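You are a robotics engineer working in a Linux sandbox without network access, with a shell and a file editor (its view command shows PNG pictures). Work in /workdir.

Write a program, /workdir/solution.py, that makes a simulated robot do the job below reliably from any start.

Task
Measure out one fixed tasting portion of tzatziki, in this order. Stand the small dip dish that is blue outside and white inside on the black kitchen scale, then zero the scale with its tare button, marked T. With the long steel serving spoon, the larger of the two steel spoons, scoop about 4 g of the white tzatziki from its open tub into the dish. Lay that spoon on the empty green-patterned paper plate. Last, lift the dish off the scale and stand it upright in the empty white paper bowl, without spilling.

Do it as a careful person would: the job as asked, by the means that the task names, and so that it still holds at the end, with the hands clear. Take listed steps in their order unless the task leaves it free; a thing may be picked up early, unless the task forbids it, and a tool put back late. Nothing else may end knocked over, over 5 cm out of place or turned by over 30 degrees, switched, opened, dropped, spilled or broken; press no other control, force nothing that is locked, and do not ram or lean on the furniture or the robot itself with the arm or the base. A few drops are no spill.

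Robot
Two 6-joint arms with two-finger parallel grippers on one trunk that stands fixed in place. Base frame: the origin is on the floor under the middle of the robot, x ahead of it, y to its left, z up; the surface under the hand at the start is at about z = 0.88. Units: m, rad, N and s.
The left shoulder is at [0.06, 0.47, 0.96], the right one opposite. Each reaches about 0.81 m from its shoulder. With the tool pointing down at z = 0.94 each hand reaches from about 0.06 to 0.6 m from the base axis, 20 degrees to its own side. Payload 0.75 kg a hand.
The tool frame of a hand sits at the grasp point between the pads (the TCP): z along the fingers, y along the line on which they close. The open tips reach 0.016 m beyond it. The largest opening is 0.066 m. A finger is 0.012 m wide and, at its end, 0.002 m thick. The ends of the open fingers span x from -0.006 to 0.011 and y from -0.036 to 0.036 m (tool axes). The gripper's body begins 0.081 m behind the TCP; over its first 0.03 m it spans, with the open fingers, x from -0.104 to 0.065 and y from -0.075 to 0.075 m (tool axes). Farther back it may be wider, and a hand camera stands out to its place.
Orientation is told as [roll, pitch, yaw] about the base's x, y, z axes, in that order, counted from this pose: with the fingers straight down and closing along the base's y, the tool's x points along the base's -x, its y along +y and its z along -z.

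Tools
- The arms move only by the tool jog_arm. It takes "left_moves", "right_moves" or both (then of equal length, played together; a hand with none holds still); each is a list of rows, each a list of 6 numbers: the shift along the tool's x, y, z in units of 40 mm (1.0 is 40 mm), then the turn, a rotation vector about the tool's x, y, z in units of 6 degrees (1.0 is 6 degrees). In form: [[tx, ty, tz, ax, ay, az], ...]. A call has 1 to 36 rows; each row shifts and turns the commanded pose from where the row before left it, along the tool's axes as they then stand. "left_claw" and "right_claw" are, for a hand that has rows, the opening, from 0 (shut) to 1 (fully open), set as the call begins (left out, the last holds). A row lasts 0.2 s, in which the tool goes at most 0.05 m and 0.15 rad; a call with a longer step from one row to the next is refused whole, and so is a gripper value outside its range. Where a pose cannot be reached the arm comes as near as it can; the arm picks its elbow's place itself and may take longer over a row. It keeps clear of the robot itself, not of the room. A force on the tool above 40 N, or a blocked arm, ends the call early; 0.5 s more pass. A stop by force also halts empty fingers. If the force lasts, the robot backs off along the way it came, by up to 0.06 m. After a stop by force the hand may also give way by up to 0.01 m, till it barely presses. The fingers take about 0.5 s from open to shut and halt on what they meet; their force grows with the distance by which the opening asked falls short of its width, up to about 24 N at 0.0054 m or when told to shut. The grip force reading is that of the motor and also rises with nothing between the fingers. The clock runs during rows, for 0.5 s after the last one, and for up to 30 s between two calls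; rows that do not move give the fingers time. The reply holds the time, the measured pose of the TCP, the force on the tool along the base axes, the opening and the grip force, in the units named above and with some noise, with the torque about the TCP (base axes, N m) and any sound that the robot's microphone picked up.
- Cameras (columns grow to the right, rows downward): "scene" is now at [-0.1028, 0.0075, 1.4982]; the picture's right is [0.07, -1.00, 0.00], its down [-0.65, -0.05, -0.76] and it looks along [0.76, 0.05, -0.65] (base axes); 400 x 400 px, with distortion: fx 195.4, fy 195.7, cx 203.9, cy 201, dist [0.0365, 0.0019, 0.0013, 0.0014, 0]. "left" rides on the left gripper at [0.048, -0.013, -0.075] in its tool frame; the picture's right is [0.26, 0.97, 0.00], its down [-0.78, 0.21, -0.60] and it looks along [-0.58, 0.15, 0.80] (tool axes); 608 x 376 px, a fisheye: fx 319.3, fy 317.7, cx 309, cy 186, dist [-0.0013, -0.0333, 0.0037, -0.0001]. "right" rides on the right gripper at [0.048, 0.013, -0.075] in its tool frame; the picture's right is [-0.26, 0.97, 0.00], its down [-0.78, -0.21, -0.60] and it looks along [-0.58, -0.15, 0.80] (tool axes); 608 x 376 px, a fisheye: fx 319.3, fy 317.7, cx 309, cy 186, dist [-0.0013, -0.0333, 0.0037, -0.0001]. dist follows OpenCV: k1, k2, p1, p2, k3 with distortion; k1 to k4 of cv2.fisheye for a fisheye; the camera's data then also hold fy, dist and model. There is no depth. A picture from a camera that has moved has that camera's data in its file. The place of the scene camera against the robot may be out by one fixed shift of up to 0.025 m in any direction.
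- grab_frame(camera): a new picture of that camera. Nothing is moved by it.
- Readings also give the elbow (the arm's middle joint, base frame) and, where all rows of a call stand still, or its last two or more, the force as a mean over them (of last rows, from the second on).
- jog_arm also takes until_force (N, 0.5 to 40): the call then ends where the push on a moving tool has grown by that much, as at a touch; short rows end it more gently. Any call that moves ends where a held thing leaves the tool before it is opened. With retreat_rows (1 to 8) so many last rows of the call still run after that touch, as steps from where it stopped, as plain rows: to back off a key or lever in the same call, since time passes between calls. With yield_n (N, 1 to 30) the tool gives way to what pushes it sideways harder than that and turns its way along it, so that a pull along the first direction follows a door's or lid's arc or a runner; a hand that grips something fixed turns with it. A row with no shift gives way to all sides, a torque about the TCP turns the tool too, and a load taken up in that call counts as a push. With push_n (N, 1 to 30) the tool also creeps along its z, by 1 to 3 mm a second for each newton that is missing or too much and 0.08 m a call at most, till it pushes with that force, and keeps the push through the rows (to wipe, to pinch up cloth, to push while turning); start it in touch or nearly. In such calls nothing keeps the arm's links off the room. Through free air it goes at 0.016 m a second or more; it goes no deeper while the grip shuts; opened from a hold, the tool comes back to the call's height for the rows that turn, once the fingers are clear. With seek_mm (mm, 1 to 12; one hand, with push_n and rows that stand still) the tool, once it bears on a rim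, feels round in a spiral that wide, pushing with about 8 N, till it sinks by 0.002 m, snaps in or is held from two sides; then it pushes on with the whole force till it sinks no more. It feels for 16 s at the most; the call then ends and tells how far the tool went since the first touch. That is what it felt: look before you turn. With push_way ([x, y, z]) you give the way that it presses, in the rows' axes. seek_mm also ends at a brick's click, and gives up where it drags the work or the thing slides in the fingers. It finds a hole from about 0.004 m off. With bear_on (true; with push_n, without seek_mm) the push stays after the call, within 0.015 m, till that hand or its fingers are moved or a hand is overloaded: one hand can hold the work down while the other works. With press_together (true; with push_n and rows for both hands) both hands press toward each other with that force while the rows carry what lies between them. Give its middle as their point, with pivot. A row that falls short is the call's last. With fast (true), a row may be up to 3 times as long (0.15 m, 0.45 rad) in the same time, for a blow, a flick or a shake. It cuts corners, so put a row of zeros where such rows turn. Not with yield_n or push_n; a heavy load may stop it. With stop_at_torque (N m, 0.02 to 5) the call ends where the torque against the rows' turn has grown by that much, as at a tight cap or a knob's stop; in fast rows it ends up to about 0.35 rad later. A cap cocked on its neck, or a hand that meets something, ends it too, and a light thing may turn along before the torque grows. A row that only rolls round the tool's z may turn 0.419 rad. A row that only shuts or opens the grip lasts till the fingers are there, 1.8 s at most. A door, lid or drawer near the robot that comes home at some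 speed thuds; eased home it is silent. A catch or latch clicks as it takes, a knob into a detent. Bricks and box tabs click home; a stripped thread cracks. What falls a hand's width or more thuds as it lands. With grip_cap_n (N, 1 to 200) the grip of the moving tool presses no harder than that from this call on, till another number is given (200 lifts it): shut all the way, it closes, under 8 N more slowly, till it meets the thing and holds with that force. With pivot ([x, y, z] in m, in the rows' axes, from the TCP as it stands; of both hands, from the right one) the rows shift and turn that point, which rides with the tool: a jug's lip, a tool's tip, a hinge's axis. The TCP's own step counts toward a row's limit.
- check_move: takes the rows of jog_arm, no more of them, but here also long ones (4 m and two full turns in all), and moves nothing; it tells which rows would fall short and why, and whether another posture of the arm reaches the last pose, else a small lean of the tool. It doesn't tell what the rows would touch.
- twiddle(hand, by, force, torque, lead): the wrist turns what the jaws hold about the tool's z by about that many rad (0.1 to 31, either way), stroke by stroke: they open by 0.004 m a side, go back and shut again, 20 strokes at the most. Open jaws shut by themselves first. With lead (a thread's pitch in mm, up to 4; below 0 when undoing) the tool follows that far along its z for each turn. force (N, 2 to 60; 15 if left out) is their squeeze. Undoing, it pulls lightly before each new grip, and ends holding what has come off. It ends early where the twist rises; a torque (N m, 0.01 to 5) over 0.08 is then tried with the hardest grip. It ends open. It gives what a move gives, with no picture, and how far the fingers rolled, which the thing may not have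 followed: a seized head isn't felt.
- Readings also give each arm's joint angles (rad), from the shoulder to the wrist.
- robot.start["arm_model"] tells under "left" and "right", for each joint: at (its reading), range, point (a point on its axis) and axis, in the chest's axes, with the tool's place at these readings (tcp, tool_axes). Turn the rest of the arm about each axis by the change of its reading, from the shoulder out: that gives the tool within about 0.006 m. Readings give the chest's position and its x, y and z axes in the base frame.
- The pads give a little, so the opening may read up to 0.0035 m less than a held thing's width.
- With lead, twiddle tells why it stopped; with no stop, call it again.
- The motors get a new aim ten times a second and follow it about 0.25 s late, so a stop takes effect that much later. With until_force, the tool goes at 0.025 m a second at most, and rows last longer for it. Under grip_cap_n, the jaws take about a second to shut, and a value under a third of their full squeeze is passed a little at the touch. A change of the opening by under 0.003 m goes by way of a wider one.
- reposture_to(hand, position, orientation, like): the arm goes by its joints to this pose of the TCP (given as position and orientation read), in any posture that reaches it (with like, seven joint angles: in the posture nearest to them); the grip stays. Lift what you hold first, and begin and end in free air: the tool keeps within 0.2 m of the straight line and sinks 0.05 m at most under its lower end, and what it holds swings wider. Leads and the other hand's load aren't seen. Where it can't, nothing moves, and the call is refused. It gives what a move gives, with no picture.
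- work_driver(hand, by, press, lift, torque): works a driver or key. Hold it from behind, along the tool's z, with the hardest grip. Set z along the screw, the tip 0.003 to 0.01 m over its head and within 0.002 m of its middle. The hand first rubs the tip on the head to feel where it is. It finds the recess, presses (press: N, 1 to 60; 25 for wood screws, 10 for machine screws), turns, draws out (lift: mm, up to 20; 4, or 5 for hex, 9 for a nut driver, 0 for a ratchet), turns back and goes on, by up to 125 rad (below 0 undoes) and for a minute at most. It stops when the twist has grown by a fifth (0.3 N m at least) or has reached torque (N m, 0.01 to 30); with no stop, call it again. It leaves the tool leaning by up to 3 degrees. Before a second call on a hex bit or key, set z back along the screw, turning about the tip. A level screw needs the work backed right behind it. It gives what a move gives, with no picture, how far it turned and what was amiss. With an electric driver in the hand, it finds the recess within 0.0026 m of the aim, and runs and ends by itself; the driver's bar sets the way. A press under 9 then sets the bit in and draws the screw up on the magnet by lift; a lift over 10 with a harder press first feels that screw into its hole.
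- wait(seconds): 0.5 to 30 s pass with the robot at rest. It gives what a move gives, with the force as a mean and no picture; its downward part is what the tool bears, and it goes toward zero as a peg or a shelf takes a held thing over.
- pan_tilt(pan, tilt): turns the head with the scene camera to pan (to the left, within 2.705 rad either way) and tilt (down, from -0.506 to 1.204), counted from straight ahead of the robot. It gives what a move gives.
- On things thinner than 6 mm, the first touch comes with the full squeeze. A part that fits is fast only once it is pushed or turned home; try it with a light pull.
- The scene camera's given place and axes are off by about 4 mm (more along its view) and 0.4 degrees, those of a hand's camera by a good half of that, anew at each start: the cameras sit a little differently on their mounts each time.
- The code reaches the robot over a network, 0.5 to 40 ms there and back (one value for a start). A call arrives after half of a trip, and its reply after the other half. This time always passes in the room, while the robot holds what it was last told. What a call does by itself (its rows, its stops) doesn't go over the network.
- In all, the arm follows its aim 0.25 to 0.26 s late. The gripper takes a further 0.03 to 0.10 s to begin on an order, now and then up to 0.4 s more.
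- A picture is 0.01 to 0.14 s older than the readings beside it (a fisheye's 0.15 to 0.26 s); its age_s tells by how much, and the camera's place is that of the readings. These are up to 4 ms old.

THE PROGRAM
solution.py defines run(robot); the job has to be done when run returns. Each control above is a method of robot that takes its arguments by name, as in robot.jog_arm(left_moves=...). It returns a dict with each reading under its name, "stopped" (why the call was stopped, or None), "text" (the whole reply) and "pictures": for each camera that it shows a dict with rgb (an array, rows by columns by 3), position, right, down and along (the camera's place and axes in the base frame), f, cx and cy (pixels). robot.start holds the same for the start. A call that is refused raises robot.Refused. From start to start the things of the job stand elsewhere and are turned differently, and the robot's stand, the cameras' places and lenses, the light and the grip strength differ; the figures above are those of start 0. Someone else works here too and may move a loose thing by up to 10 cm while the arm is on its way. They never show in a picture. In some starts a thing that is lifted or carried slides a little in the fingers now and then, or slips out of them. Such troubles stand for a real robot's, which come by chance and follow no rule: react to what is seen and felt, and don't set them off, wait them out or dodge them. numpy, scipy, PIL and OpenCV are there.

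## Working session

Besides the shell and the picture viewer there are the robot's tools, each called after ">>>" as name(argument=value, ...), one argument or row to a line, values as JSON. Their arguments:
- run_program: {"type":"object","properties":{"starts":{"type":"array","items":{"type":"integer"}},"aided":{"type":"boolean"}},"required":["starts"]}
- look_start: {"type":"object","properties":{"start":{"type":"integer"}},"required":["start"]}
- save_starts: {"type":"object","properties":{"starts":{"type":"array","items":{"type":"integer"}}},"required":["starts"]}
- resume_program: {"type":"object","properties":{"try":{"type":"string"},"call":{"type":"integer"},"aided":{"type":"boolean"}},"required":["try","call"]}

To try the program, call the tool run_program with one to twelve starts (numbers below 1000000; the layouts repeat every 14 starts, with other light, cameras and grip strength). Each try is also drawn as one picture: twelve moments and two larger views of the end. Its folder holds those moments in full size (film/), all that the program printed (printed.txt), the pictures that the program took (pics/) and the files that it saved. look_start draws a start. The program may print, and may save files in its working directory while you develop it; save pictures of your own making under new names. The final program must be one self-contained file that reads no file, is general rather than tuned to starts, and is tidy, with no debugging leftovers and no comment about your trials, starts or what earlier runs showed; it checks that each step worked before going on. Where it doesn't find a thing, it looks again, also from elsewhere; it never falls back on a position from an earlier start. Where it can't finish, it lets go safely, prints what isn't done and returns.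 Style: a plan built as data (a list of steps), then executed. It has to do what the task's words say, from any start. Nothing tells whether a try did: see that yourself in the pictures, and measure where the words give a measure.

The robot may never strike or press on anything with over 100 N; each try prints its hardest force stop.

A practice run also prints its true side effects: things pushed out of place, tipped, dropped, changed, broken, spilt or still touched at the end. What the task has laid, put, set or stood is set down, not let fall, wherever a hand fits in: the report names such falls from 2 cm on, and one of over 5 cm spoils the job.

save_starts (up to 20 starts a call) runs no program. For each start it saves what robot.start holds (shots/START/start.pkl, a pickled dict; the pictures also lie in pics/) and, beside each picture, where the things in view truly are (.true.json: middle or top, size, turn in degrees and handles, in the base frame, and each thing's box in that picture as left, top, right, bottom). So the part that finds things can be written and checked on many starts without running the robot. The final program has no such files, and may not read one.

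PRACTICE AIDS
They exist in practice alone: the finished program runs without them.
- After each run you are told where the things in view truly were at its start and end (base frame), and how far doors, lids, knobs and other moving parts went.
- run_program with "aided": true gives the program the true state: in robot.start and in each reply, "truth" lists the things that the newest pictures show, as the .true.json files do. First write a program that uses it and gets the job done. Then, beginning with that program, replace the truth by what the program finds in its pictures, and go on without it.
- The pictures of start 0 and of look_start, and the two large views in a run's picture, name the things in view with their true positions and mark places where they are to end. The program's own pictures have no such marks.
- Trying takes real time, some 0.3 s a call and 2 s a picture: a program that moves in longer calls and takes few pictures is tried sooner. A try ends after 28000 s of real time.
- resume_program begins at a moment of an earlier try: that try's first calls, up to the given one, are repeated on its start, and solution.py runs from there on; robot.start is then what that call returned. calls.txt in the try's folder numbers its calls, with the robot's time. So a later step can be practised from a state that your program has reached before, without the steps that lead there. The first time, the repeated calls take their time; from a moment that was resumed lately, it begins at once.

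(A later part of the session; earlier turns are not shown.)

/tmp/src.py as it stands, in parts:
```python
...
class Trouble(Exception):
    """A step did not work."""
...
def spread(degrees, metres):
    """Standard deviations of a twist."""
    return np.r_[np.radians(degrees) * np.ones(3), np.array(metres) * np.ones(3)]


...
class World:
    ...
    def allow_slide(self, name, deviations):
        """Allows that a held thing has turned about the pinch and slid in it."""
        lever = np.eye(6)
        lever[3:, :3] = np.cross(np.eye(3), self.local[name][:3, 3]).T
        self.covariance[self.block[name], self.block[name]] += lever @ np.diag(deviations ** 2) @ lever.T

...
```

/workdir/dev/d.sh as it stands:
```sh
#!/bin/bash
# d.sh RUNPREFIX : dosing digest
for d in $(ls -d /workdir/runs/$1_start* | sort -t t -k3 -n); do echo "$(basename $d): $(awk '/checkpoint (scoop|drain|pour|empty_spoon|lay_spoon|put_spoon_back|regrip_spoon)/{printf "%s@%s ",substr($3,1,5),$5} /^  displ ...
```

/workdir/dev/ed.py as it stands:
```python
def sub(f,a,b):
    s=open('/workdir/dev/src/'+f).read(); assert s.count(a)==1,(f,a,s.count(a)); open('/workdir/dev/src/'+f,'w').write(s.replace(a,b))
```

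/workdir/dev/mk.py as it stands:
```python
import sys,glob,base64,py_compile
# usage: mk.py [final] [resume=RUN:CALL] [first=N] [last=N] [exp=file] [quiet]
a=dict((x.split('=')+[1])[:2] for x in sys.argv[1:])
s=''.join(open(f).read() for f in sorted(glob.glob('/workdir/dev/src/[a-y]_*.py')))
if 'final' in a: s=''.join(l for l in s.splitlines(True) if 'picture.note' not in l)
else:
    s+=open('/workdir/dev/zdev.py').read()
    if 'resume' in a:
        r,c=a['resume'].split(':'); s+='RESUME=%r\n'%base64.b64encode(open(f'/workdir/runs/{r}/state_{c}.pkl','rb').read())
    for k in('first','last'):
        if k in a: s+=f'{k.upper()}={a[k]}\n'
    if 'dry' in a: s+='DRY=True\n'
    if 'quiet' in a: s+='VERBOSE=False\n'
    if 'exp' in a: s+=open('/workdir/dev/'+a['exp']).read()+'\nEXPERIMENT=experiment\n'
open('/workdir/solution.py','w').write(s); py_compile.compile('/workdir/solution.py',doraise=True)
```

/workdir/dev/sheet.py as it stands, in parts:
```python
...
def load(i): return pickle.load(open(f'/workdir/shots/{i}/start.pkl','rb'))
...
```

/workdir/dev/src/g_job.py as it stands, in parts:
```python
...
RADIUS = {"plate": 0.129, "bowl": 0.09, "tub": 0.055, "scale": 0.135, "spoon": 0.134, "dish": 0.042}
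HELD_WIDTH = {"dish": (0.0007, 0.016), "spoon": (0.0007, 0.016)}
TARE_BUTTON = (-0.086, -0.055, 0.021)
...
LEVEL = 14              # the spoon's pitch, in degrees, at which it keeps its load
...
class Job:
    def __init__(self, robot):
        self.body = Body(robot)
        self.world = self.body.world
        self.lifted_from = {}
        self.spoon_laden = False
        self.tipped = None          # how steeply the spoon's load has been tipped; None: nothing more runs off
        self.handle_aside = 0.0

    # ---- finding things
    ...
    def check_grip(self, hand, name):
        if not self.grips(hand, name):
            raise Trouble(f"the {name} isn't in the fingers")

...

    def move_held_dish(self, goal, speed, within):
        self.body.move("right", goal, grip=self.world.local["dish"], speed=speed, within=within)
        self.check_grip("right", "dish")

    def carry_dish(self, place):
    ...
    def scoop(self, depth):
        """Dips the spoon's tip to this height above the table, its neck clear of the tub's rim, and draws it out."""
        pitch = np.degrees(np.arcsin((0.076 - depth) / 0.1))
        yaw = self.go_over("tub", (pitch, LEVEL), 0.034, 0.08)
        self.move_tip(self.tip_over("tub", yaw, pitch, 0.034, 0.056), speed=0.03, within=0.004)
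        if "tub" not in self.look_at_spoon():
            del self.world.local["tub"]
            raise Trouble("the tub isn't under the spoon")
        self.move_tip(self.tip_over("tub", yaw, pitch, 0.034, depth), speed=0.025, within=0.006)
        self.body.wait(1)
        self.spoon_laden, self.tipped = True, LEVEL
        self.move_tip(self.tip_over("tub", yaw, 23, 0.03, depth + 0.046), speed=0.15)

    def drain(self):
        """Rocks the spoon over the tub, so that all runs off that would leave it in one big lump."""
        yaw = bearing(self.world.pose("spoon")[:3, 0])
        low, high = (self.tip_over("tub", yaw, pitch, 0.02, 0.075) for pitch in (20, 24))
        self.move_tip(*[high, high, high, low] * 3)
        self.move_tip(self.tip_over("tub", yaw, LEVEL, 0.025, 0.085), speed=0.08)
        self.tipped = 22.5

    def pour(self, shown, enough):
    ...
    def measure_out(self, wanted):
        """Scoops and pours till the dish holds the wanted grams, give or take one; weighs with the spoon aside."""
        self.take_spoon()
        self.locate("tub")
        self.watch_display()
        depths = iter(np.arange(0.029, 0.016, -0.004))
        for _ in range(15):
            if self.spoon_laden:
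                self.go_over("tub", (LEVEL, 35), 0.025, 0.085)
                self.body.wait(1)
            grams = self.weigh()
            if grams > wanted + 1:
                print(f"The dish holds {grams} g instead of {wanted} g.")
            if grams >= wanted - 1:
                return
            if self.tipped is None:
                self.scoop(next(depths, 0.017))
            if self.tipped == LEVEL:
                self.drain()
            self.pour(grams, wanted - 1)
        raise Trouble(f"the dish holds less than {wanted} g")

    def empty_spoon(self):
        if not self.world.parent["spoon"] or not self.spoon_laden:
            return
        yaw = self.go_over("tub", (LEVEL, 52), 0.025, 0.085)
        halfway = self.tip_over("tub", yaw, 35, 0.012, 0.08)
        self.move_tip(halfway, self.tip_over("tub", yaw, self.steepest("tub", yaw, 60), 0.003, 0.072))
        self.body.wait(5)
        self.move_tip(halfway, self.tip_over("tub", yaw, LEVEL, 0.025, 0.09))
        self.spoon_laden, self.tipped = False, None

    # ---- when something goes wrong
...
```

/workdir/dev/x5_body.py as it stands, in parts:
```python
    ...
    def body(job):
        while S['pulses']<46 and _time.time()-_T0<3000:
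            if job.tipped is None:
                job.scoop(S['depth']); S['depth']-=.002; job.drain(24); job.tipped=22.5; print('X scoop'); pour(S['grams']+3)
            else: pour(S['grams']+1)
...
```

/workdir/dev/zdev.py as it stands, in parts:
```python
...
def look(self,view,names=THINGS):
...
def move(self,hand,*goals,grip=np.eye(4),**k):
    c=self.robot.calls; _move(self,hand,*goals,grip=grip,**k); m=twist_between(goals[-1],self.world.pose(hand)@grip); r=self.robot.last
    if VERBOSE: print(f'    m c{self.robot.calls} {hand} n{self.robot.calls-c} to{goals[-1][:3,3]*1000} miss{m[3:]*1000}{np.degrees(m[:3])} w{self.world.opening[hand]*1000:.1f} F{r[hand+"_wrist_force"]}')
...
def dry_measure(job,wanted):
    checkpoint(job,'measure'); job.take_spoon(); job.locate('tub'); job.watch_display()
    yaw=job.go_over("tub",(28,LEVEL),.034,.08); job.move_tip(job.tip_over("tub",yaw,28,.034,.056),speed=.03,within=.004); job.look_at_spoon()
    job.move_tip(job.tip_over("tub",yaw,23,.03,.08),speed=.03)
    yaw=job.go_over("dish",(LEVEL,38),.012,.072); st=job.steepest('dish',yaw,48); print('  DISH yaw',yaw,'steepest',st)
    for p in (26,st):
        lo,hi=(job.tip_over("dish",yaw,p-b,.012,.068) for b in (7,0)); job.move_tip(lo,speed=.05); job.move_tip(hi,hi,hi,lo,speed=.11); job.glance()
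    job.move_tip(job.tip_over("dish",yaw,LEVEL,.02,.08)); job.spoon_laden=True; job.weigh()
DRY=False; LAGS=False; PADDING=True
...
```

```bash
cd /workdir/runs; for r in 038_start2 039_start11 047_start9 055_start1 055_start9 064_start111 066_start114 066_start119; do echo "== $r"; grep -B3 -A1 "SLIDE dish" $r/printed.txt | sed -E 's/ +/ /g; s/\[ /[/g; s/ F\[.*//' | cut -c1-150; done; grep -L "    m c" 0[4-6]*/printed.txt | wc -l
```

```text
== 038_start2
 m c136 right n1 to[442. -202.2 953. ] miss[-1.9 -1.6 -0.2][0. 0.1 -0.1] w29.9
 m c139 right n3 to[450.1 -202.2 926.2] miss[-0.3 0.7 -1.6][-0.1 0. 0.1] w29.9
 m c142 right n2 to[449.4 -198.8 946.9] miss[-1.1 -1. 2.1][0. 0. -0.2] w7.5
 SLIDE dish right camera
 L48 c143 t195 right dish:0.94([1. -0.9 -4.6] tilt6/9) scale:0.73
== 039_start11
 m c135 right n1 to[446.2 -246.8 953.2] miss[0.6 1.1 1.3][0.2 -0.4 0. ] w29.9
 m c136 right n1 to[454.4 -246.8 926.4] miss[0.6 -1.1 0.8][0.3 0. -0.3] w29.9
 m c139 right n2 to[454.7 -245.3 949.2] miss[-0.5 -0.1 -1. ][-0. 0.1 0.2] w7.3
 SLIDE dish right camera
 L49 c140 t192 right dish:1.00([-1.6 0.1 -0.3] tilt5/5) scale:0.73
== 047_start9
 m c160 right n1 to[497.6 -149.8 950.6] miss[-1. -0.8 1.7][-0. 0.1 0.2] w26.0
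 m c161 right n1 to[508.8 -148.8 922.8] miss[-1.3 1.6 0.6][-0. 0.1 -0. ] w26.0
 m c164 right n2 to[510. -143.9 946.3] miss[1.2 0. -0.2][-0.1 -0.2 0.1] w8.1
 SLIDE dish right camera
 L61 c165 t206 right dish:0.94([2.2 -1. -2.3] tilt2/4) scale:0.67
== 055_start1
 L129 c297 t355 scene plate:0.99 bowl:1.00 tub:1.00 dish:1.00([0.2 0.2 -0.4] tilt0/0) scale:0.85 spoon:0.88(tip[6.4 -0.2 -1.9] yaw-1.0 pitch6.6/6)
 L130 c299 t358 right plate:0.98 tub:0.97 dish:1.00([0.2 0.2 -0.4] tilt0/0) scale:0.85
 L131 c301 t360 right tub:0.97 dish:1.00([0.2 0.2 -0.3] tilt0/0) scale:0.85
 SLIDE dish right camera
 L132 c308 t368 right dish:1.00([-1.8 -0.2 1.4] tilt6/5) scale:0.70
== 055_start9
 L64 c143 t165 scene plate:0.98 bowl:1.00 tub:0.80 dish:1.00([0.6 0.2 -0.5] tilt0/0) scale:0.81 spoon:0.84(tip[4.2 -3.2 -0.8] yaw-1.1 pitch5.6/6)
 L65 c146 t170 right plate:1.00 tub:0.99 dish:0.99([0.6 0.3 -0.5] tilt0/0) scale:0.86
 L66 c148 t171 right tub:0.95 dish:1.00([0.6 0.3 -0.5] tilt0/0) scale:0.84
 SLIDE dish right camera
 L67 c156 t180 right dish:1.00([-1.2 0.3 -0. ] tilt4/4) scale:0.65
== 064_start111
 L4 c7 t6 scene plate:1.00 bowl:1.00 tub:0.99 dish:1.00([-0.6 -0.3 0. ] tilt0/0) scale:0.88 spoon:0.88(tip[-3.4 -0.6 0.8] yaw0.3 pitch-0.1/0)
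 L5 c10 t14 right plate:1.00 tub:0.75 dish:1.00([-0.5 -0.5 0.1] tilt0/0) scale:0.91 spoon:0.86(tip[-2.5 -0.2 0.7] yaw0.4 pitch-0.1/0)
 L6 c12 t15 right plate:1.00 dish:1.00([-0.4 -0.5 0.1] tilt0/0) scale:0.77 spoon:0.92(tip[-2.1 -0.5 0.3] yaw0.3 pitch0.0/0)
 SLIDE dish right camera
 L7 c18 t22 right tub:0.81 dish:0.95([-4.2 -0.7 1.9] tilt5/5) scale:0.72
--
 L75 c171 t200 scene plate:0.98 bowl:1.00 tub:0.99 dish:1.00([0.5 0.4 -0.5] tilt0/0) scale:0.84 spoon:0.89(tip[-7. 0.6 -0.9] yaw0.9 pitch5.7/6)
 L76 c174 t205 right plate:1.00 tub:0.93 dish:1.00([0.5 0.4 -0.4] tilt0/0) scale:0.83 spoon:0.80(tip[-6.2 0.9 -1.1] yaw1.0 pitch6.0/6)
 L77 c176 t206 right tub:0.93 dish:1.00([0.5 0.4 -0.4] tilt0/0) scale:0.85
 SLIDE dish right camera
 L78 c185 t216 right dish:1.00([-0. 0.6 -0.5] tilt4/4) scale:0.71
== 066_start114
 m c122 right n1 to[445.6 -200.3 949.9] miss[-0.8 -0.1 -1.4][-0. 0.4 -0.1] w26.8
 m c124 right n2 to[456.8 -200.3 922.1] miss[0.7 -0.7 -0.6][0.1 -0.2 0.2] w26.8
 m c126 right n1 to[458.4 -198.5 943. ] miss[-2.4 -0.6 -4.2][-0.2 0.8 -0. ] w8.6
 SLIDE dish right camera
 L39 c127 t161 right dish:0.93([-2.8 -0.8 0.5] tilt7/8) scale:0.60
== 066_start119
 m c120 right n1 to[446.7 -199.8 950.4] miss[1. 0.3 1. ][0.3 -0. -0.1] w26.4
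 m c121 right n1 to[458. -199.8 922.6] miss[0.4 0.4 1.3][-0.2 0.1 0.2] w26.4
 m c124 right n2 to[459.4 -197.4 945.4] miss[1.2 0.7 4.5][0.2 -0.5 0.2] w8.2
 SLIDE dish right camera
 L39 c125 t169 right dish:0.96([-2.2 -1.1 0.6] tilt5/4) [scale 0.5]
125
```

```bash
cd /workdir/dev; for b in 060 061 062 063 064; do echo "--- $b"; ./d.sh $b 2>/dev/null | cut -c1-330; done; ls /workdir/dev | tr '\n' ' '
```

```text
--- 060
060_start4: 
--- 061
061_start1: (h-3.5) regri@28 (h6.0) regri@57 (h-2.5) regri@87 (h-6.5) regri@116 (h-1.0) 359s
061_start4: (h1.5) regri@30 (h6.5) regri@58 (h-1.0) regri@82 (h-6.5) regri@110 (h-1.5) 355s
061_start6: (h-2.0) regri@27 (h4.5) regri@59 (h-2.0) regri@84 (h-7.0) regri@109 (h-2.0) 346s
061_start9: (h-0.5) regri@58 (h7.0) regri@85 (h-2.5) regri@109 (h-7.0) regri@133 (h-2.0) 403s
061_start10: <Trying to take: the spoon isn't where it was.> <Trying to take: the left arm can't reach there.> <Trying to take: the left arm can't reach there.> <Trying to take: the left arm can't reach there.> regri@79 <Trying to regrip: the left arm can't reach there.> regri@83 <Trying to regrip: the left arm can't reach there
061_start13: (h-0.5) regri@26 (h5.5) regri@56 (h-2.5) regri@84 (h-7.0) regri@111 (h-3.0) 377s
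--- 062
062_start11: 51s
--- 063
063_start1: 0 (h-2.0) scoop@68 drain@83 0 0 0 0 0 0 2 0 (h0.5) 3 0 3 (h5.0) regri@142 (h-3.5) 3 3 3 4 5 5 5 5 (h-1.5) 5 5 5 (h3.5) regri@234 (h8.0) (h-2.5) 5 5 5 5 5 5 5 5 (h-0.5) 5 5 5 (h6.5) regri@313 (h-1.0) 5 5 (h3.0) 5 5 5 5 5 5 5 scoop@394 drain@411 (h8.0) regri@414 (h-1.0) 5 None 5 7 0 8 0 7 7 (h3.5) regri@489 (h6.5) (h-1
063_start2: 0 (h-2.0) scoop@68 drain@82 (h2.5) 0 0 0 2 0 2 3 0 2 (h4.5) regri@135 (h-2.0) (h5.0) regri@169 (h-1.5) 3 0 2 2 2 (h2.5) 2 2 (h7.0) regri@245 (h0.5) 3 3 3 3 (h4.5) regri@301 (h-1.5) 3 3 3 3 5 9 6 empty@367 lay_s@375 (h11.5) regri@377 (h-2.5) (h2.0) 3423s
063_start3: 0 (h-2.5) scoop@69 drain@83 0 0 0 0 0 2 0 2 4 0 4 (h0.0) 4 4 4 4 5 0 6 6 6 7 9 9 9 (h2.0) 9 9 9 9 9 9 9 (h4.5) regri@252 (h-0.5) 9 9 9 9 9 (h2.0) 9 9 9 9 9 9 9 9 9 9 9 (h4.0) regri@350 (h-2.0) 9 empty@382 lay_s@390 (h0.0) 2522s
063_start5: 0 (h-4.0) scoop@63 (h-2.0) drain@78 (h5.0) regri@88 (h-1.5) 0 0 0 (h5.5) regri@136 (h-2.5) 0 0 0 2 0 2 (h4.5) regri@206 (h-2.0) 2 2 2 2 4 0 (h4.0) regri@263 (h-1.0) 4 (h4.0) regri@306 (h-2.0) 4 4 4 4 4 6 9 6 6 7 6 6 7 6 6 7 6 6 7 6 6 <Trying to dose: the left arm didn't finish its move (stopped in row 5 (left hand): 
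063_start8: 0 (h-1.5) scoop@66 drain@81 0 (h4.5) regri@99 (h-0.5) 0 0 0 (h4.5) regri@153 (h8.0) (h-1.5) 0 0 0 0 2 0 2 2 3 0 (h4.0) regri@234 (h-1.5) 3 4 7 (h4.0) regri@282 (h-2.0) 6 6 6 None None 6 6 None (h0.0) 6 6 None None 6 6 6 6 7 7 (h6.0) regri@384 (h9.5) (h-1.0) 7 (h4.0) regri@422 (h-2.0) 7 7 7 7 7 7 7 (h0.5) 7 7 scoop@50
063_start9: 0 (h-1.0) scoop@68 drain@82 0 0 (h3.0) 0 0 2 0 2 2 4 0 4 (h5.0) regri@141 (h-1.5) 4 4 4 4 (h4.0) regri@191 (h-1.5) 4 4 4 4 4 6 8 8 8 (h1.0) 8 8 8 8 8 8 8 (h3.0) 8 8 8 9 9 9 9 (h5.5) regri@338 (h-0.5) 9 9 9 (h1.5) 9 9 9 9 9 9 (h6.5) regri@413 (h-1.5) 9 empty@447 lay_s@455 (h1.0) 3217s
063_start10: 0 (h-0.5) scoop@71 drain@86 0 0 0 0 3 0 (h2.5) 3 3 3 3 3 5 0 (h5.5) regri@154 (h-1.5) 5 5 5 None (h1.0) 7 9 9 9 9 (h3.0) 9 9 9 9 9 scoop@270 (h5.5) drain@285 regri@288 (h-0.5) 9 9 9 9 9 (h2.0) 9 9 10 12 10 10 (h4.5) regri@363 (h-0.5) 11 11 11 11 11 (h2.0) 11 12 12 12 empty@436 lay_s@445 (h4.5) 3147s
063_start11: 0 (h-1.0) scoop@67 drain@85 0 0 0 0 0 0 0 0 0 (h1.0) 0 2 0 2 3 3 4 4 4 (h3.5) regri@170 (h-1.0) 4 4 4 (h1.0) 4 4 4 4 4 4 4 4 scoop@257 drain@272 4 4 (h3.0) 4 4 4 4 4 4 4 4 (h5.0) regri@320 (h-3.5) 4 4 4 4 4 4 (h-1.5) 5 6 6 6 6 6 6 6 6 (h1.0) 6 empty@436 lay_s@444 2762s
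063_start12: 0 (h-2.5) scoop@69 drain@83 (h2.0) 0 0 0 0 0 (h6.5) regri@113 (h-2.0) 2 2 2 2 2 4 0 4 4 4 5 9 (h0.5) 7 7 7 7 7 7 7 7 7 (h6.5) regri@245 (h0.5) 7 7 7 7 (h5.5) regri@302 (h0.5) 7 7 (h5.5) regri@354 (h8.0) (h0.5) 7 <Trying to dose: the spoon isn't to be seen in the fingers.> <Trying to dose: the spoon isn't to be seen 
063_start13: 0 (h-1.5) scoop@69 drain@83 (h-5.5) 0 0 0 2 3 4 0 3 (h-8.5) regri@121 (h-3.0) 3 3 3 3 3 3 (h-7.5) regri@178 (h-1.5) 6 None None 7 10 9 (h-4.5) 9 9 9 9 9 9 9 9 9 9 9 9 9 9 9 9 9 9 9 9 9 9 9 scoop@325 drain@338 9 (h-9.0) regri@356 (h-5.0) 9 9 9 9 9 9 9 9 9 empty@430 (h-8.0) regri@431 (h-0.5) lay_s@462 (h-4.5) 2930s
063_start14: 0 (h-4.0) scoop@66 drain@81 (h-8.0) regri@84 (h-1.0) 0 0 0 2 0 (h1.0) 2 2 4 0 4 4 (h-4.0) 4 6 0 (h-6.5) regri@199 (h-0.5) 6 6 None 6 None (h7.0) regri@255 (h-1.5) 7 7 8 11 (h3.5) regri@306 (h10.0) (h-0.5) 11 11 11 11 11 11 11 11 (h2.0) 11 11 11 (h5.5) regri@384 (h-1.5) 11 (h4.0) regri@425 (h-0.5) 11 11 11 11 11 11 (
063_start18: 0 (h-1.5) scoop@84 drain@99 0 0 0 0 (h3.0) 2 0 2 (h5.5) regri@138 (h-2.0) 2 2 4 0 (h4.5) regri@214 (h-1.0) 4 4 4 4 5 8 7 7 (h1.5) 7 7 7 7 7 (h4.5) regri@312 (h-2.5) 7 (h2.5) 7 (h7.0) regri@360 (h-0.5) 7 7 7 (h4.5) regri@418 (h-4.0) 7 7 7 7 7 (h2.5) 7 7 7 7 7 7 7 7 7 7 (h4.5) regri@509 (h-1.5) 7 7 7 7 (h1.0) 7 7 7 7 
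--- 064
064_start100: 0 (h0.0) 0 scoop@68 drain@83 pour@85 0 0 0 2 2 4 4 empty@120 lay_s@128 (h2.5) 1128s
064_start101: 0 (h-3.5) 0 scoop@74 drain@90 pour@92 (h-5.5) 0 0 0 0 0 0 0 0 0 0 3 4 empty@141 lay_s@149 1424s
064_start102: 0 <Trying to scoop 4 g of tzatziki into the dish: the spoon isn't where it was.> <Trying to scoop 4 g of tzatziki into the dish: the spoon isn't to be seen.> <Trying to scoop 4 g of tzatziki into the dish: the spoon isn't to be seen.> <Trying to scoop 4 g of tzatziki into the dish: the spoon isn't to be seen.> <Not
064_start103: 0 (h-2.0) 0 scoop@64 drain@80 pour@82 0 0 0 0 2 4 4 empty@117 lay_s@126 (h3.0) 1085s
064_start104: 0 <Trying to scoop 4 g of tzatziki into the dish: the spoon isn't where it was.> <Trying to scoop 4 g of tzatziki into the dish: the left arm can't reach there.> (h-2.5) 0 scoop@111 (h6.0) regri@120 (h0.0) drain@159 pour@161 0 (h3.5) regri@176 (h-2.5) 0 pour@211 (h-0.5) 0 0 0 (h3.0) 0 0 0 2 2 4 (h5.5) regri@249 (h-
064_start105: 0 (h0.0) 0 scoop@69 drain@83 pour@85 0 0 0 (h5.0) regri@108 (h-2.0) 0 pour@144 0 2 2 (h3.0) 2 3 (h6.5) regri@180 (h0.5) 3 empty@215 lay_s@223 (h10.0) regri@225 (h-1.0) 1483s
064_start106: 0 (h0.0) 0 scoop@68 drain@83 pour@85 0 0 0 2 2 2 4 4 empty@122 lay_s@130 (h2.0) 1170s
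064_start107: 0 (h-3.0) 0 scoop@68 (h3.0) drain@83 pour@85 (h10.0) regri@94 (h1.0) 0 0 0 0 0 0 0 3 (h3.5) regri@155 (h-2.5) 3 empty@187 (h4.5) regri@188 (h0.0) lay_s@220 1770s
064_start108: 0 (h0.5) 0 scoop@70 drain@84 pour@86 2 2 2 4 (h2.5) 4 empty@115 lay_s@123 1136s
064_start109: 0 (h1.5) 0 scoop@73 drain@87 pour@89 0 0 0 (h4.5) regri@110 (h-2.0) 0 pour@143 0 2 2 2 2 4 (h4.0) regri@171 (h-1.0) 4 empty@203 lay_s@211 1364s
064_start110: 0 (h-4.0) 0 scoop@68 drain@82 pour@84 0 (h-11.0) regri@100 (h-2.5) 0 pour@134 0 (h-0.5) 0 (h-3.5) 0 0 0 0 0 0 3 3 empty@184 (h-5.5) lay_s@192 (h-11.0) regri@194 (h-9.0) (h-2.5) 1662s
064_start111: 0 (h-1.5) 0 scoop@67 drain@81 pour@83 0 0 2 2 2 4 (h3.0) 4 empty@117 lay_s@125 (h7.0) regri@127 (h-1.0) (h6.0) 1214s
d.sh e1.py e10.py e11.py e12.py e2.py e3.py e4.py e5.py e6.py e7.py e8.py e9.py ed.py fit.py geo.py h1.py h2.py h3.py h4.py h5.py h6.py ih.py kin.py lib0.py lib1.py m.sh mk.py mk.sh mk2.sh off.py p.sh pics.py pp.py r1.py r2.py r3.py s.sh sheet.py show.py sn.py src src_old1 src_old2 src_old3 t1.pkl t1.py t2.pkl t2.py t3.py t4.py t_tub.py u1.py u2.py u3.py u4.py u5.py u6.py u7.py u8.py u9.py v.py w1.py w2.py w3.py w4.py w5.py w6.py w7.py w8.py w9.py x1.py x2.py x2_body.py x3.py x3_body.py x4.py x5.py x5_body.py x6.py x6_body.py x_grip.py xl.py y1.py y2.py y3.py y4.py y5.py y6.py zdev.py zoom.py 
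```

```bash
cd /workdir/dev; cp -r src src_old4; cat > e1.py <<'EOF'
from ed import sub
G='g_job.py'
sub(G,'HELD_WIDTH = {"dish": (0.0007, 0.016),','HELD_WIDTH = {"dish": (0.0007, 0.022),')
sub(G,'''    def move_held_dish(self, goal, speed, within):
        self.body.move("right", goal, grip=self.world.local["dish"], speed=speed, within=within)
        self.check_grip("right", "dish")
''','''    def look_at_dish(self):
        for _ in range(2):
            self.world.allow_slide("dish", spread(10, 0.005))
            if "dish" in self.body.look("right")[1]:
                return
        raise Trouble("the dish isn't to be seen in the fingers")

    def move_held_dish(self, goal, speed, within):
        """Takes the dish to a pose; again, after a look, whenever the grip's width tells that it has slid."""
        for _ in range(5):
            width = self.world.opening["right"]
            self.body.move("right", goal, grip=self.world.local["dish"], speed=speed, within=within)
            self.check_grip("right", "dish")
            if abs(self.world.opening["right"] - width) < 0.0012:
                return
            self.look_at_dish()
        raise Trouble("the dish keeps sliding in the fingers")
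''')
sub(G,'''        self.spoon_laden = False
        self.tipped = None          # how steeply the spoon's load has been tipped; None: nothing more runs off
''','''        self.load = None            # on the spoon: "fresh", then "drained", and "spent" once nothing more runs off
        self.tipped = 0.0           # how steeply that load has been tipped, in degrees
''')
sub(G,'''        self.spoon_laden, self.tipped = True, LEVEL
''','''        self.load = "fresh"
''')
sub(G,'''        self.tipped = 22.5
''','''        self.load, self.tipped = "drained", 22.5
''')
sub(G,'''                self.tipped = None
            if grams is None or grams >= enough or self.tipped is None:
''','''                self.load = "spent"
            if grams is None or grams >= enough or self.load == "spent":
''')
sub(G,'''            if self.spoon_laden:
''','''            if self.load:
''')
sub(G,'''            if self.tipped is None:
                self.scoop(next(depths, 0.017))
            if self.tipped == LEVEL:
''','''            if self.load in (None, "spent"):
                self.scoop(next(depths, 0.017))
            if self.load == "fresh":
''')
sub(G,'''not self.spoon_laden:''','''not self.load:''')
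sub(G,'''        self.spoon_laden, self.tipped = False, None
''','''        self.load = None
''')
EOF
python3 e1.py; sed -i 's/job.spoon_laden=True/job.load="spent"/' zdev.py; grep -n "spoon_laden" src/* zdev.py; python3 mk.py resume=066_start118:122 first=6
```

```text
(no output)
```

>>> resume_program(
  try="066_start118",
  call=122,
  aided=true,
)

```text
start 118: the program ran to its end; ended at 215 s after 33 calls; force stops 0; side effects: none; picture: runs/067_start118/film.png
truly, at the start (base frame, m): dip dish middle [0.284, -0.179, 0.895], turned 81.0 degrees; kitchen scale pan top [0.498, -0.2, 0.898], turned -90.0 degrees; kitchen scale tare button middle [0.394, -0.255, 0.899], slid to -0.0 (shut 0.0, open 0.002); serving spoon middle [0.315, 0.083, 0.89], turned 0.0 degrees; tzatziki tub middle [0.559, -0.001, 0.914], turned 76.0 degrees; paper plate middle [0.352, 0.306, 0.891], turned -4.0 degrees; paper bowl middle [0.31, -0.34, 0.901], turned -90.0 degrees; kitchen scale middle [0.48, -0.2, 0.889], turned -90.0 degrees
truly, at the end (base frame, m): dip dish middle [0.3, -0.335, 0.897], turned 69.0 degrees; kitchen scale pan top [0.498, -0.2, 0.898], turned -90.0 degrees; kitchen scale tare button middle [0.394, -0.255, 0.899], slid to -0.0 (shut 0.0, open 0.002); serving spoon middle [0.311, 0.283, 0.903], turned 31.0 degrees; tzatziki tub middle [0.559, -0.001, 0.914], turned 76.0 degrees; paper plate middle [0.349, 0.305, 0.891], turned -4.0 degrees; paper bowl middle [0.301, -0.336, 0.901], turned -88.0 degrees; kitchen scale middle [0.48, -0.2, 0.889], turned -90.0 degrees
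truly, parts that move: kitchen scale tare button slides from 0 (shut) to 2 (open) mm: -0 at the start, -0 to -0 on the way, -0 at the end
.....................................................................................................................................................................................................................................................................................................................................................................................................................................................................................................................................................................................................................................................................................................................................................................................................................................................................................................................................................................................................................................................................................................................................................................................................................................................................................................................................................................................................................................................................................................................................................................................................................................................................................................................................................................................................................................................................................................................................................................................................................................................................................................................................................................................................................................................................................................................................................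..............................................................................................................................................................................................................................................
```

```bash
cd /workdir/dev; grep -v '^\.\.\.' /workdir/runs/067_start118/printed.txt | sed -E 's/ +/ /g; s/\[ /[/g; s/ \]/]/g' | cut -c1-170 | tail -n +11; python3 mk.py resume=066_start122:123 first=6
```

```text
 m c133 right n1 to[460.4 -200.7 922.1] miss[-0.4 1.1 -0.4][-0.1 0.1 -0.] w25.9 F[-5.9, -4.9, 3.1]
 m c135 right n1 to[461.3 -197.1 943.8] miss[-1.3 -1. -4.3][-0.1 0.5 0.] w8.4 F[0.1, 0.8, -9.7]
 L5 c136 t186 right dish:0.98([-1.8 -0.7 -0.3] tilt7/9) scale:0.69
 m c137 right n1 to[496.6 -200.6 955.] miss[-0.4 2.6 2.6][-0.1 -0.2 -0.1] w11.5 F[11.3, 9.8, -1.6]
 L6 c138 t188 right dish:0.93([-2.1 1.1 -1.] tilt20/20) scale:0.57
 m c139 right n1 to[496.6 -200.6 955.] miss[0.3 -0.7 1.9][0.3 -0.2 0.1] w8.2 F[10.1, 11.4, -2.1]
 L7 c140 t191 right dish:0.80([4. -0.4 -16.1] tilt3/18) scale:0.80
 m c141 right n1 to[496.6 -200.6 955.] miss[-0.9 0.4 0.3][0.2 -0.1 0.3] w8.2 F[-9.0, -10.7, -3.2]
 m c142 right n1 to[308.2 -340.8 955.] miss[0.6 -0.3 4.2][0.5 -0.5 -0.1] w8.2 F[4.9, 8.6, -3.1]
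 SLIDE dish right camera
 L8 c143 t196 right bowl:0.68 tub:0.81 dish:0.91([6.7 0.2 -0.1] tilt17/15)
 L9 c144 t196 scene plate:0.97 bowl:0.82 tub:0.76 [dish 0.5]([7.7 0.2 -0.1] tilt17/15) scale:0.85 spoon:0.92(tip[3.8 -0.9 -1.7] yaw-0.5 pitch6.0/6)
## checkpoint set_dish_down call 144 t 196.3 real 290
 m c145 right n1 to[308.3 -340.8 891.1] miss[-0.5 -0.2 -1.4][-0.3 0.5 0.3] w8.2 F[-3.7, -0.5, 4.9]
 m c146 right n1 to[308.3 -340.8 879.1] miss[3.6 0. 5.][-0.1 -0.9 0.5] w8.2 F[-0.6, 0.3, 17.1]
 m c149 right n2 to[272.4 -325.4 922.5] miss[0.7 -0.1 -0.3][-0.3 -0.2 0.2] w25.2 F[0.2, 2.4, -9.1]
 m c150 right n1 to[266.7 -323.8 953.] miss[-0.4 0.2 0.5][0.1 -0.2 -0.2] w25.2 F[2.7, 0.0, -8.9]
 m c151 right n1 to[266.3 -323.6 1010.] miss[-1.5 -0.5 -0.1][0.2 0.3 0.7] w25.2 F[0.0, 1.9, -8.3]
 !!MOVED paper bowl [310. -340. 901.] [-9. 4. 0.] -88.0
 L10 c153 t209 right [bowl 0.5] tub:0.90 dish:1.00([-1.6 0.1 1.2] tilt0/0) scale:0.73
 m c154 right n1 to[264. -325.8 1060.] miss[-0.8 0.6 -1.5][0.1 0.1 0.3] w66.0 F[1.9, 1.1, -8.1]
 m c155 right n1 to[270. -420. 1120.] miss[4.6 -0.7 -4.1][-0. 1. -0.2] w66.0 F[-8.2, -1.7, -9.2]
END real 324
```

>>> resume_program(
  try="066_start122",
  call=123,
  aided=true,
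)

```text
start 122: the program ran to its end; ended at 227 s after 39 calls; force stops 0; side effects: none; picture: runs/068_start122/film.png
truly, at the start (base frame, m): dip dish middle [0.438, -0.074, 0.895], turned 104.0 degrees; kitchen scale pan top [0.648, -0.2, 0.898], turned -90.0 degrees; kitchen scale tare button middle [0.544, -0.255, 0.899], slid to -0.0 (shut 0.0, open 0.002); serving spoon middle [0.465, 0.083, 0.89], turned 0.0 degrees; tzatziki tub middle [0.63, 0.0, 0.914], turned -90.0 degrees; paper plate middle [0.501, 0.346, 0.891], turned -44.0 degrees; paper bowl middle [0.46, -0.34, 0.901], turned -90.0 degrees; kitchen scale middle [0.63, -0.2, 0.889], turned -90.0 degrees
truly, at the end (base frame, m): dip dish middle [0.462, -0.339, 0.897], turned 110.0 degrees; kitchen scale pan top [0.648, -0.2, 0.898], turned -90.0 degrees; kitchen scale tare button middle [0.544, -0.255, 0.899], slid to -0.0 (shut 0.0, open 0.002); serving spoon middle [0.466, 0.324, 0.903], turned 28.0 degrees; tzatziki tub middle [0.63, 0.0, 0.914], turned -90.0 degrees; paper plate middle [0.507, 0.348, 0.891], turned -45.0 degrees; paper bowl middle [0.447, -0.338, 0.901], turned -88.0 degrees
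truly, parts that move: kitchen scale tare button slides from 0 (shut) to 2 (open) mm: -0 at the start, -0 to -0 on the way, -0 at the end
.....................................................................................................................................................................................................................................................................................................................................................................................................................................................................................................................................................................................................................................................................................................................................................................................................................................................................................................................................................................................................................................................................................................................................................................................................................................................................................................................................................................................................................................................................................................................................................................................................................................................................................................................................................................................................................................................................................................................................................................................................................................................................................................................................................................................................................................................................................................................................................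..............................................................................................................................................................................................................................................
```

```bash
cd /workdir/dev; grep -v '^\.\.\.' /workdir/runs/068_start122/printed.txt | sed -E 's/ +/ /g; s/\[ /[/g; s/ \]/]/g' | cut -c1-170 | tail -n +11; cat v.py | head -30; python3 v.py 067_start118 "[5,6,7,8]"
```

```text
 m c136 right n1 to[616.7 -201.8 922.7] miss[1.4 -0.4 1.1][-0.1 -0.1 -0.2] w26.0 F[-2.4, -1.7, 2.1]
 m c139 right n2 to[617.9 -199. 945.4] miss[0.2 1.7 -0.3][0.4 0.1 0.1] w9.1 F[-1.8, 0.5, -9.5]
 SLIDE dish right camera
 L5 c140 t191 right dish:1.00([-1.6 -0.1 0.1] tilt6/5) scale:0.59
 m c141 right n1 to[656.9 -188.5 955.] miss[0.6 -0.1 1.6][-0.1 -0.3 0.2] w15.1 F[28.3, 14.6, 3.5]
 L6 c142 t193 right [tub 0.3] dish:0.98([0.3 1.6 7.6] tilt22/34) scale:0.62
 m c143 right n1 to[656.9 -188.5 955.] miss[-0.1 0.3 2.8][0. -0.1 0.2] w14.8 F[20.1, 11.0, -0.6]
 m c145 right n2 to[468.2 -339. 955.] miss[-1.1 1.2 -1.4][0.1 0.2 -0.1] w14.8 F[-1.3, -1.1, 3.1]
 L7 c146 t201 right [bowl 0.3] tub:0.95 [dish 0.6]([4.1 -0.3 9.1] tilt0/12) [scale 0.6]
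 L8 c147 t201 scene plate:0.98 bowl:0.83 tub:1.00 [dish 0.7]([4.1 -0.3 10.1] tilt0/12) scale:0.88 spoon:0.84(tip[-6.3 -3. 0.] yaw0.2 pitch5.5/6)
## checkpoint set_dish_down call 147 t 200.6 real 338
 m c149 right n2 to[468.3 -339. 890.5] miss[-0.3 -0.2 -1.4][0.1 0.1 -0.2] w3.1 F[2.8, 0.5, 10.8]
 !!MOVED paper bowl [460. -340. 901.] [-9. 2. 14.] -88.0
 SLIDE dish right camera
 L9 c150 t205 right [bowl 0.3] dish:0.67([10.3 -1.3 4.8] tilt38/35)
 m c152 right n2 to[468.3 -339. 890.5] miss[-0.5 -2.6 -0.6][-0.3 0.4 -0.] w3.1 F[-10.5, -5.1, -3.5]
 m c153 right n1 to[468.3 -339. 878.5] miss[1.8 2.3 3.9][-0. -0.7 0.2] w3.1 F[2.3, -0.4, 11.4]
 m c156 right n2 to[426.7 -334.9 926.9] miss[0.1 -0.1 0.7][0.1 -0.1 0.4] w25.2 F[-9.8, -3.7, -4.1]
 m c157 right n1 to[424. -333.7 958.5] miss[1.5 -0.6 -0.2][0. 0.1 -0.4] w25.2 F[-0.2, -1.5, -9.5]
 m c158 right n1 to[425.5 -334.3 1010.] miss[-1.4 -0.1 -0.6][-0.1 0.1 -0.2] w25.2 F[-0.3, 0.3, -9.3]
 !!MOVED paper bowl [451. -338. 915.] [-4. 0. -14.] -88.0
 L10 c160 t221 right [bowl 0.5] tub:0.94 dish:1.00([1.4 -2.3 0.3] tilt0/0) scale:0.78
 m c161 right n1 to[425. -334.1 1060.] miss[1. -0.4 -1.2][-0. -0.1 0.3] w66.0 F[0.4, 0.5, -9.3]
 m c162 right n1 to[270. -420. 1120.] miss[-2.1 -2.3 3.3][0.4 -1. -0.1] w66.0 F[10.1, 3.7, 7.5]
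END real 389
from off import *
L=pickle.load(open(f'/workdir/runs/{sys.argv[1]}/log.pkl','rb')); w=World(load(int(sys.argv[1].split('start')[1])%14))
st=sorted(glob.glob(f'/workdir/runs/{sys.argv[1]}/state_*.pkl'))
if st:
    for h,d in pickle.load(open(st[0],'rb'))['chains'].items(): w.chains[h].__dict__.update(d)
def get(i,k='after'):
    r=L[i]; w.__dict__.update(pickle.loads(r[k])); return r,w.picture(r['data'],r['view'])
if __name__=='__main__':
    ims=[]
    for i in eval(sys.argv[2]):
        if i>=len(L): break
        r,pic=get(i); names=['none'] if 'raw' in sys.argv else None
        if 'raw' in sys.argv: pic.free[:]=1
        if r['view']=='scene':
            c=pic.pixels(carry(inverse(w.pose('scene camera')),[.42,.05,.9])); x,y=np.clip((c*2.5-[304,188]).astype(int),0,[392,624]); im=draw(w,pic,'scene',r['seen'],2.5,names)[y:y+376,x:x+608].copy()
        else: im=draw(w,pic,r['view'],r['seen'],1,names)
        cv2.putText(im,f"{i} {r['view']}",(5,20),0,.6,(255,255,0),2); ims.append(im)
    sheet(ims,3 if len(ims)>4 else 2,'a.png')
```

View /workdir/view/a.png

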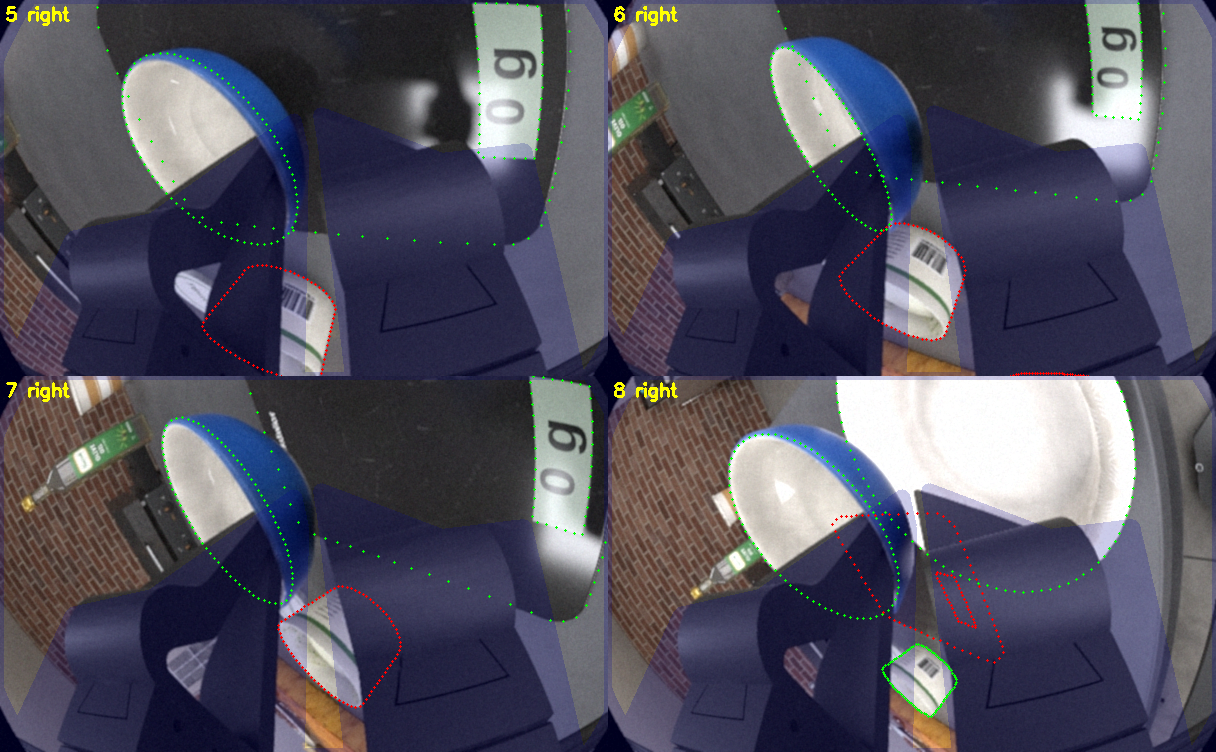

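```bash
cd /workdir/dev; python3 v.py 068_start122 "[5,6,7,9]"; python3 - <<'EOF'
import pickle
for r,ids in (('068_start122',[5,6,7,9]),('067_start118',[5,6,7,8])):
    L=pickle.load(open(f'/workdir/runs/{r}/log.pkl','rb'))
    for i in ids: print(r,i,{k:v for k,v in L[i]['truth']['dip dish'].items() if k not in('name','box','size')})
EOF
```

```text
068_start122 5 {'centre': [0.652, -0.192, 0.932], 'yaw': 122.0, 'tilt': 5, 'foot_top_z': [0.912, 0.952]}
068_start122 6 {'centre': [0.643, -0.196, 0.949], 'yaw': 119.0, 'tilt': 34, 'foot_top_z': [0.909, 0.989]}
068_start122 7 {'centre': [0.457, -0.342, 0.96], 'yaw': 105.0, 'tilt': 12, 'foot_top_z': [0.935, 0.984]}
068_start122 9 {'centre': [0.46, -0.338, 0.921], 'yaw': 109.0, 'tilt': 35, 'foot_top_z': [0.879, 0.962]}
067_start118 5 {'centre': [0.499, -0.198, 0.927], 'yaw': 84.0, 'tilt': 9, 'foot_top_z': [0.905, 0.95]}
067_start118 6 {'centre': [0.493, -0.196, 0.96], 'yaw': 86.0, 'tilt': 20, 'foot_top_z': [0.931, 0.99]}
067_start118 7 {'centre': [0.493, -0.2, 0.987], 'yaw': 83.0, 'tilt': 18, 'foot_top_z': [0.959, 1.014]}
067_start118 8 {'centre': [0.309, -0.341, 0.991], 'yaw': 72.0, 'tilt': 15, 'foot_top_z': [0.965, 1.017]}
```

View /workdir/view/a.png

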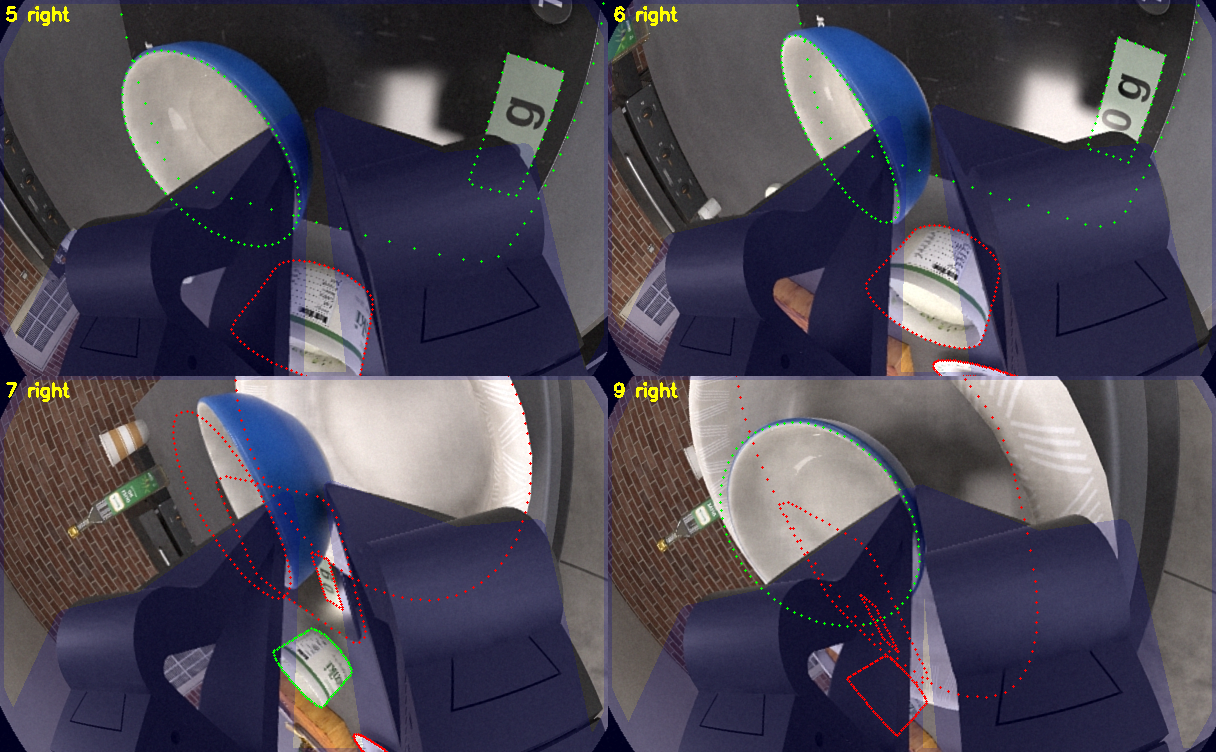

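```bash
cd /workdir/runs; head -30 068_start122/calls.txt | cut -c1-200; ls 068_start122 068_start122/pics | head -30; for f in 0[4-6]*/printed.txt; do awk '/checkpoint move_dish/{on=1} /checkpoint (tare|measure|take_spoon)/{on=0} on&&/^    m .* right /{match($0,/ w[0-9.]+/); w=substr($0,RSTART+2,RLENGTH-2)+0; if(w<20&&p>=20)printf "%s ",w; p=w}' $f; done | tr ' ' '\n' | sort -n | tr '\n' ' '
```

```text
1 3.0 s jog_arm
2 5.5 s jog_arm
3 5.5 s grab_frame
4 7.2 s grab_frame
5 7.4 s grab_frame
6 7.7 s grab_frame
7 7.8 s grab_frame
8 11.3 s jog_arm
9 12.2 s jog_arm
10 12.3 s grab_frame
11 13.8 s jog_arm
12 14.7 s jog_arm
13 14.8 s grab_frame
14 15.9 s jog_arm
15 15.9 s grab_frame
16 17.6 s jog_arm
17 18.6 s jog_arm
18 20.1 s jog_arm
19 21.0 s jog_arm
20 22.5 s jog_arm
21 23.9 s jog_arm
22 24.8 s jog_arm
23 24.8 s grab_frame
24 26.6 s jog_arm
25 31.0 s jog_arm
26 31.0 s grab_frame
27 31.2 s grab_frame
28 32.8 s jog_arm
29 33.7 s jog_arm
30 35.1 s jog_arm
068_start122:
calls.txt
film
film.png
log.pkl
pics
printed.txt
solution.py
state_123.pkl
state_147.pkl

068_start122/pics:
148_scene.json
148_scene.png
149_scene.json
149_scene.png
150_scene.json
150_scene.png
154_right.json
154_right.png
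156_right.json
156_right.png
158_right.json
158_right.png
166_right.json
166_right.png
168_right.json
168_right.png
173_right.json
173_right.png
7.7 8 8 8.1 8.2 8.2 8.3 8.3 8.4 8.4 8.4 8.5 8.6 8.8 8.8 8.8 8.8 9 9 9.1 9.1 9.1 9.1 9.1 9.1 9.2 9.2 9.2 9.2 9.3 9.4 9.4 9.4 9.4 9.5 9.5 9.5 9.6 
```

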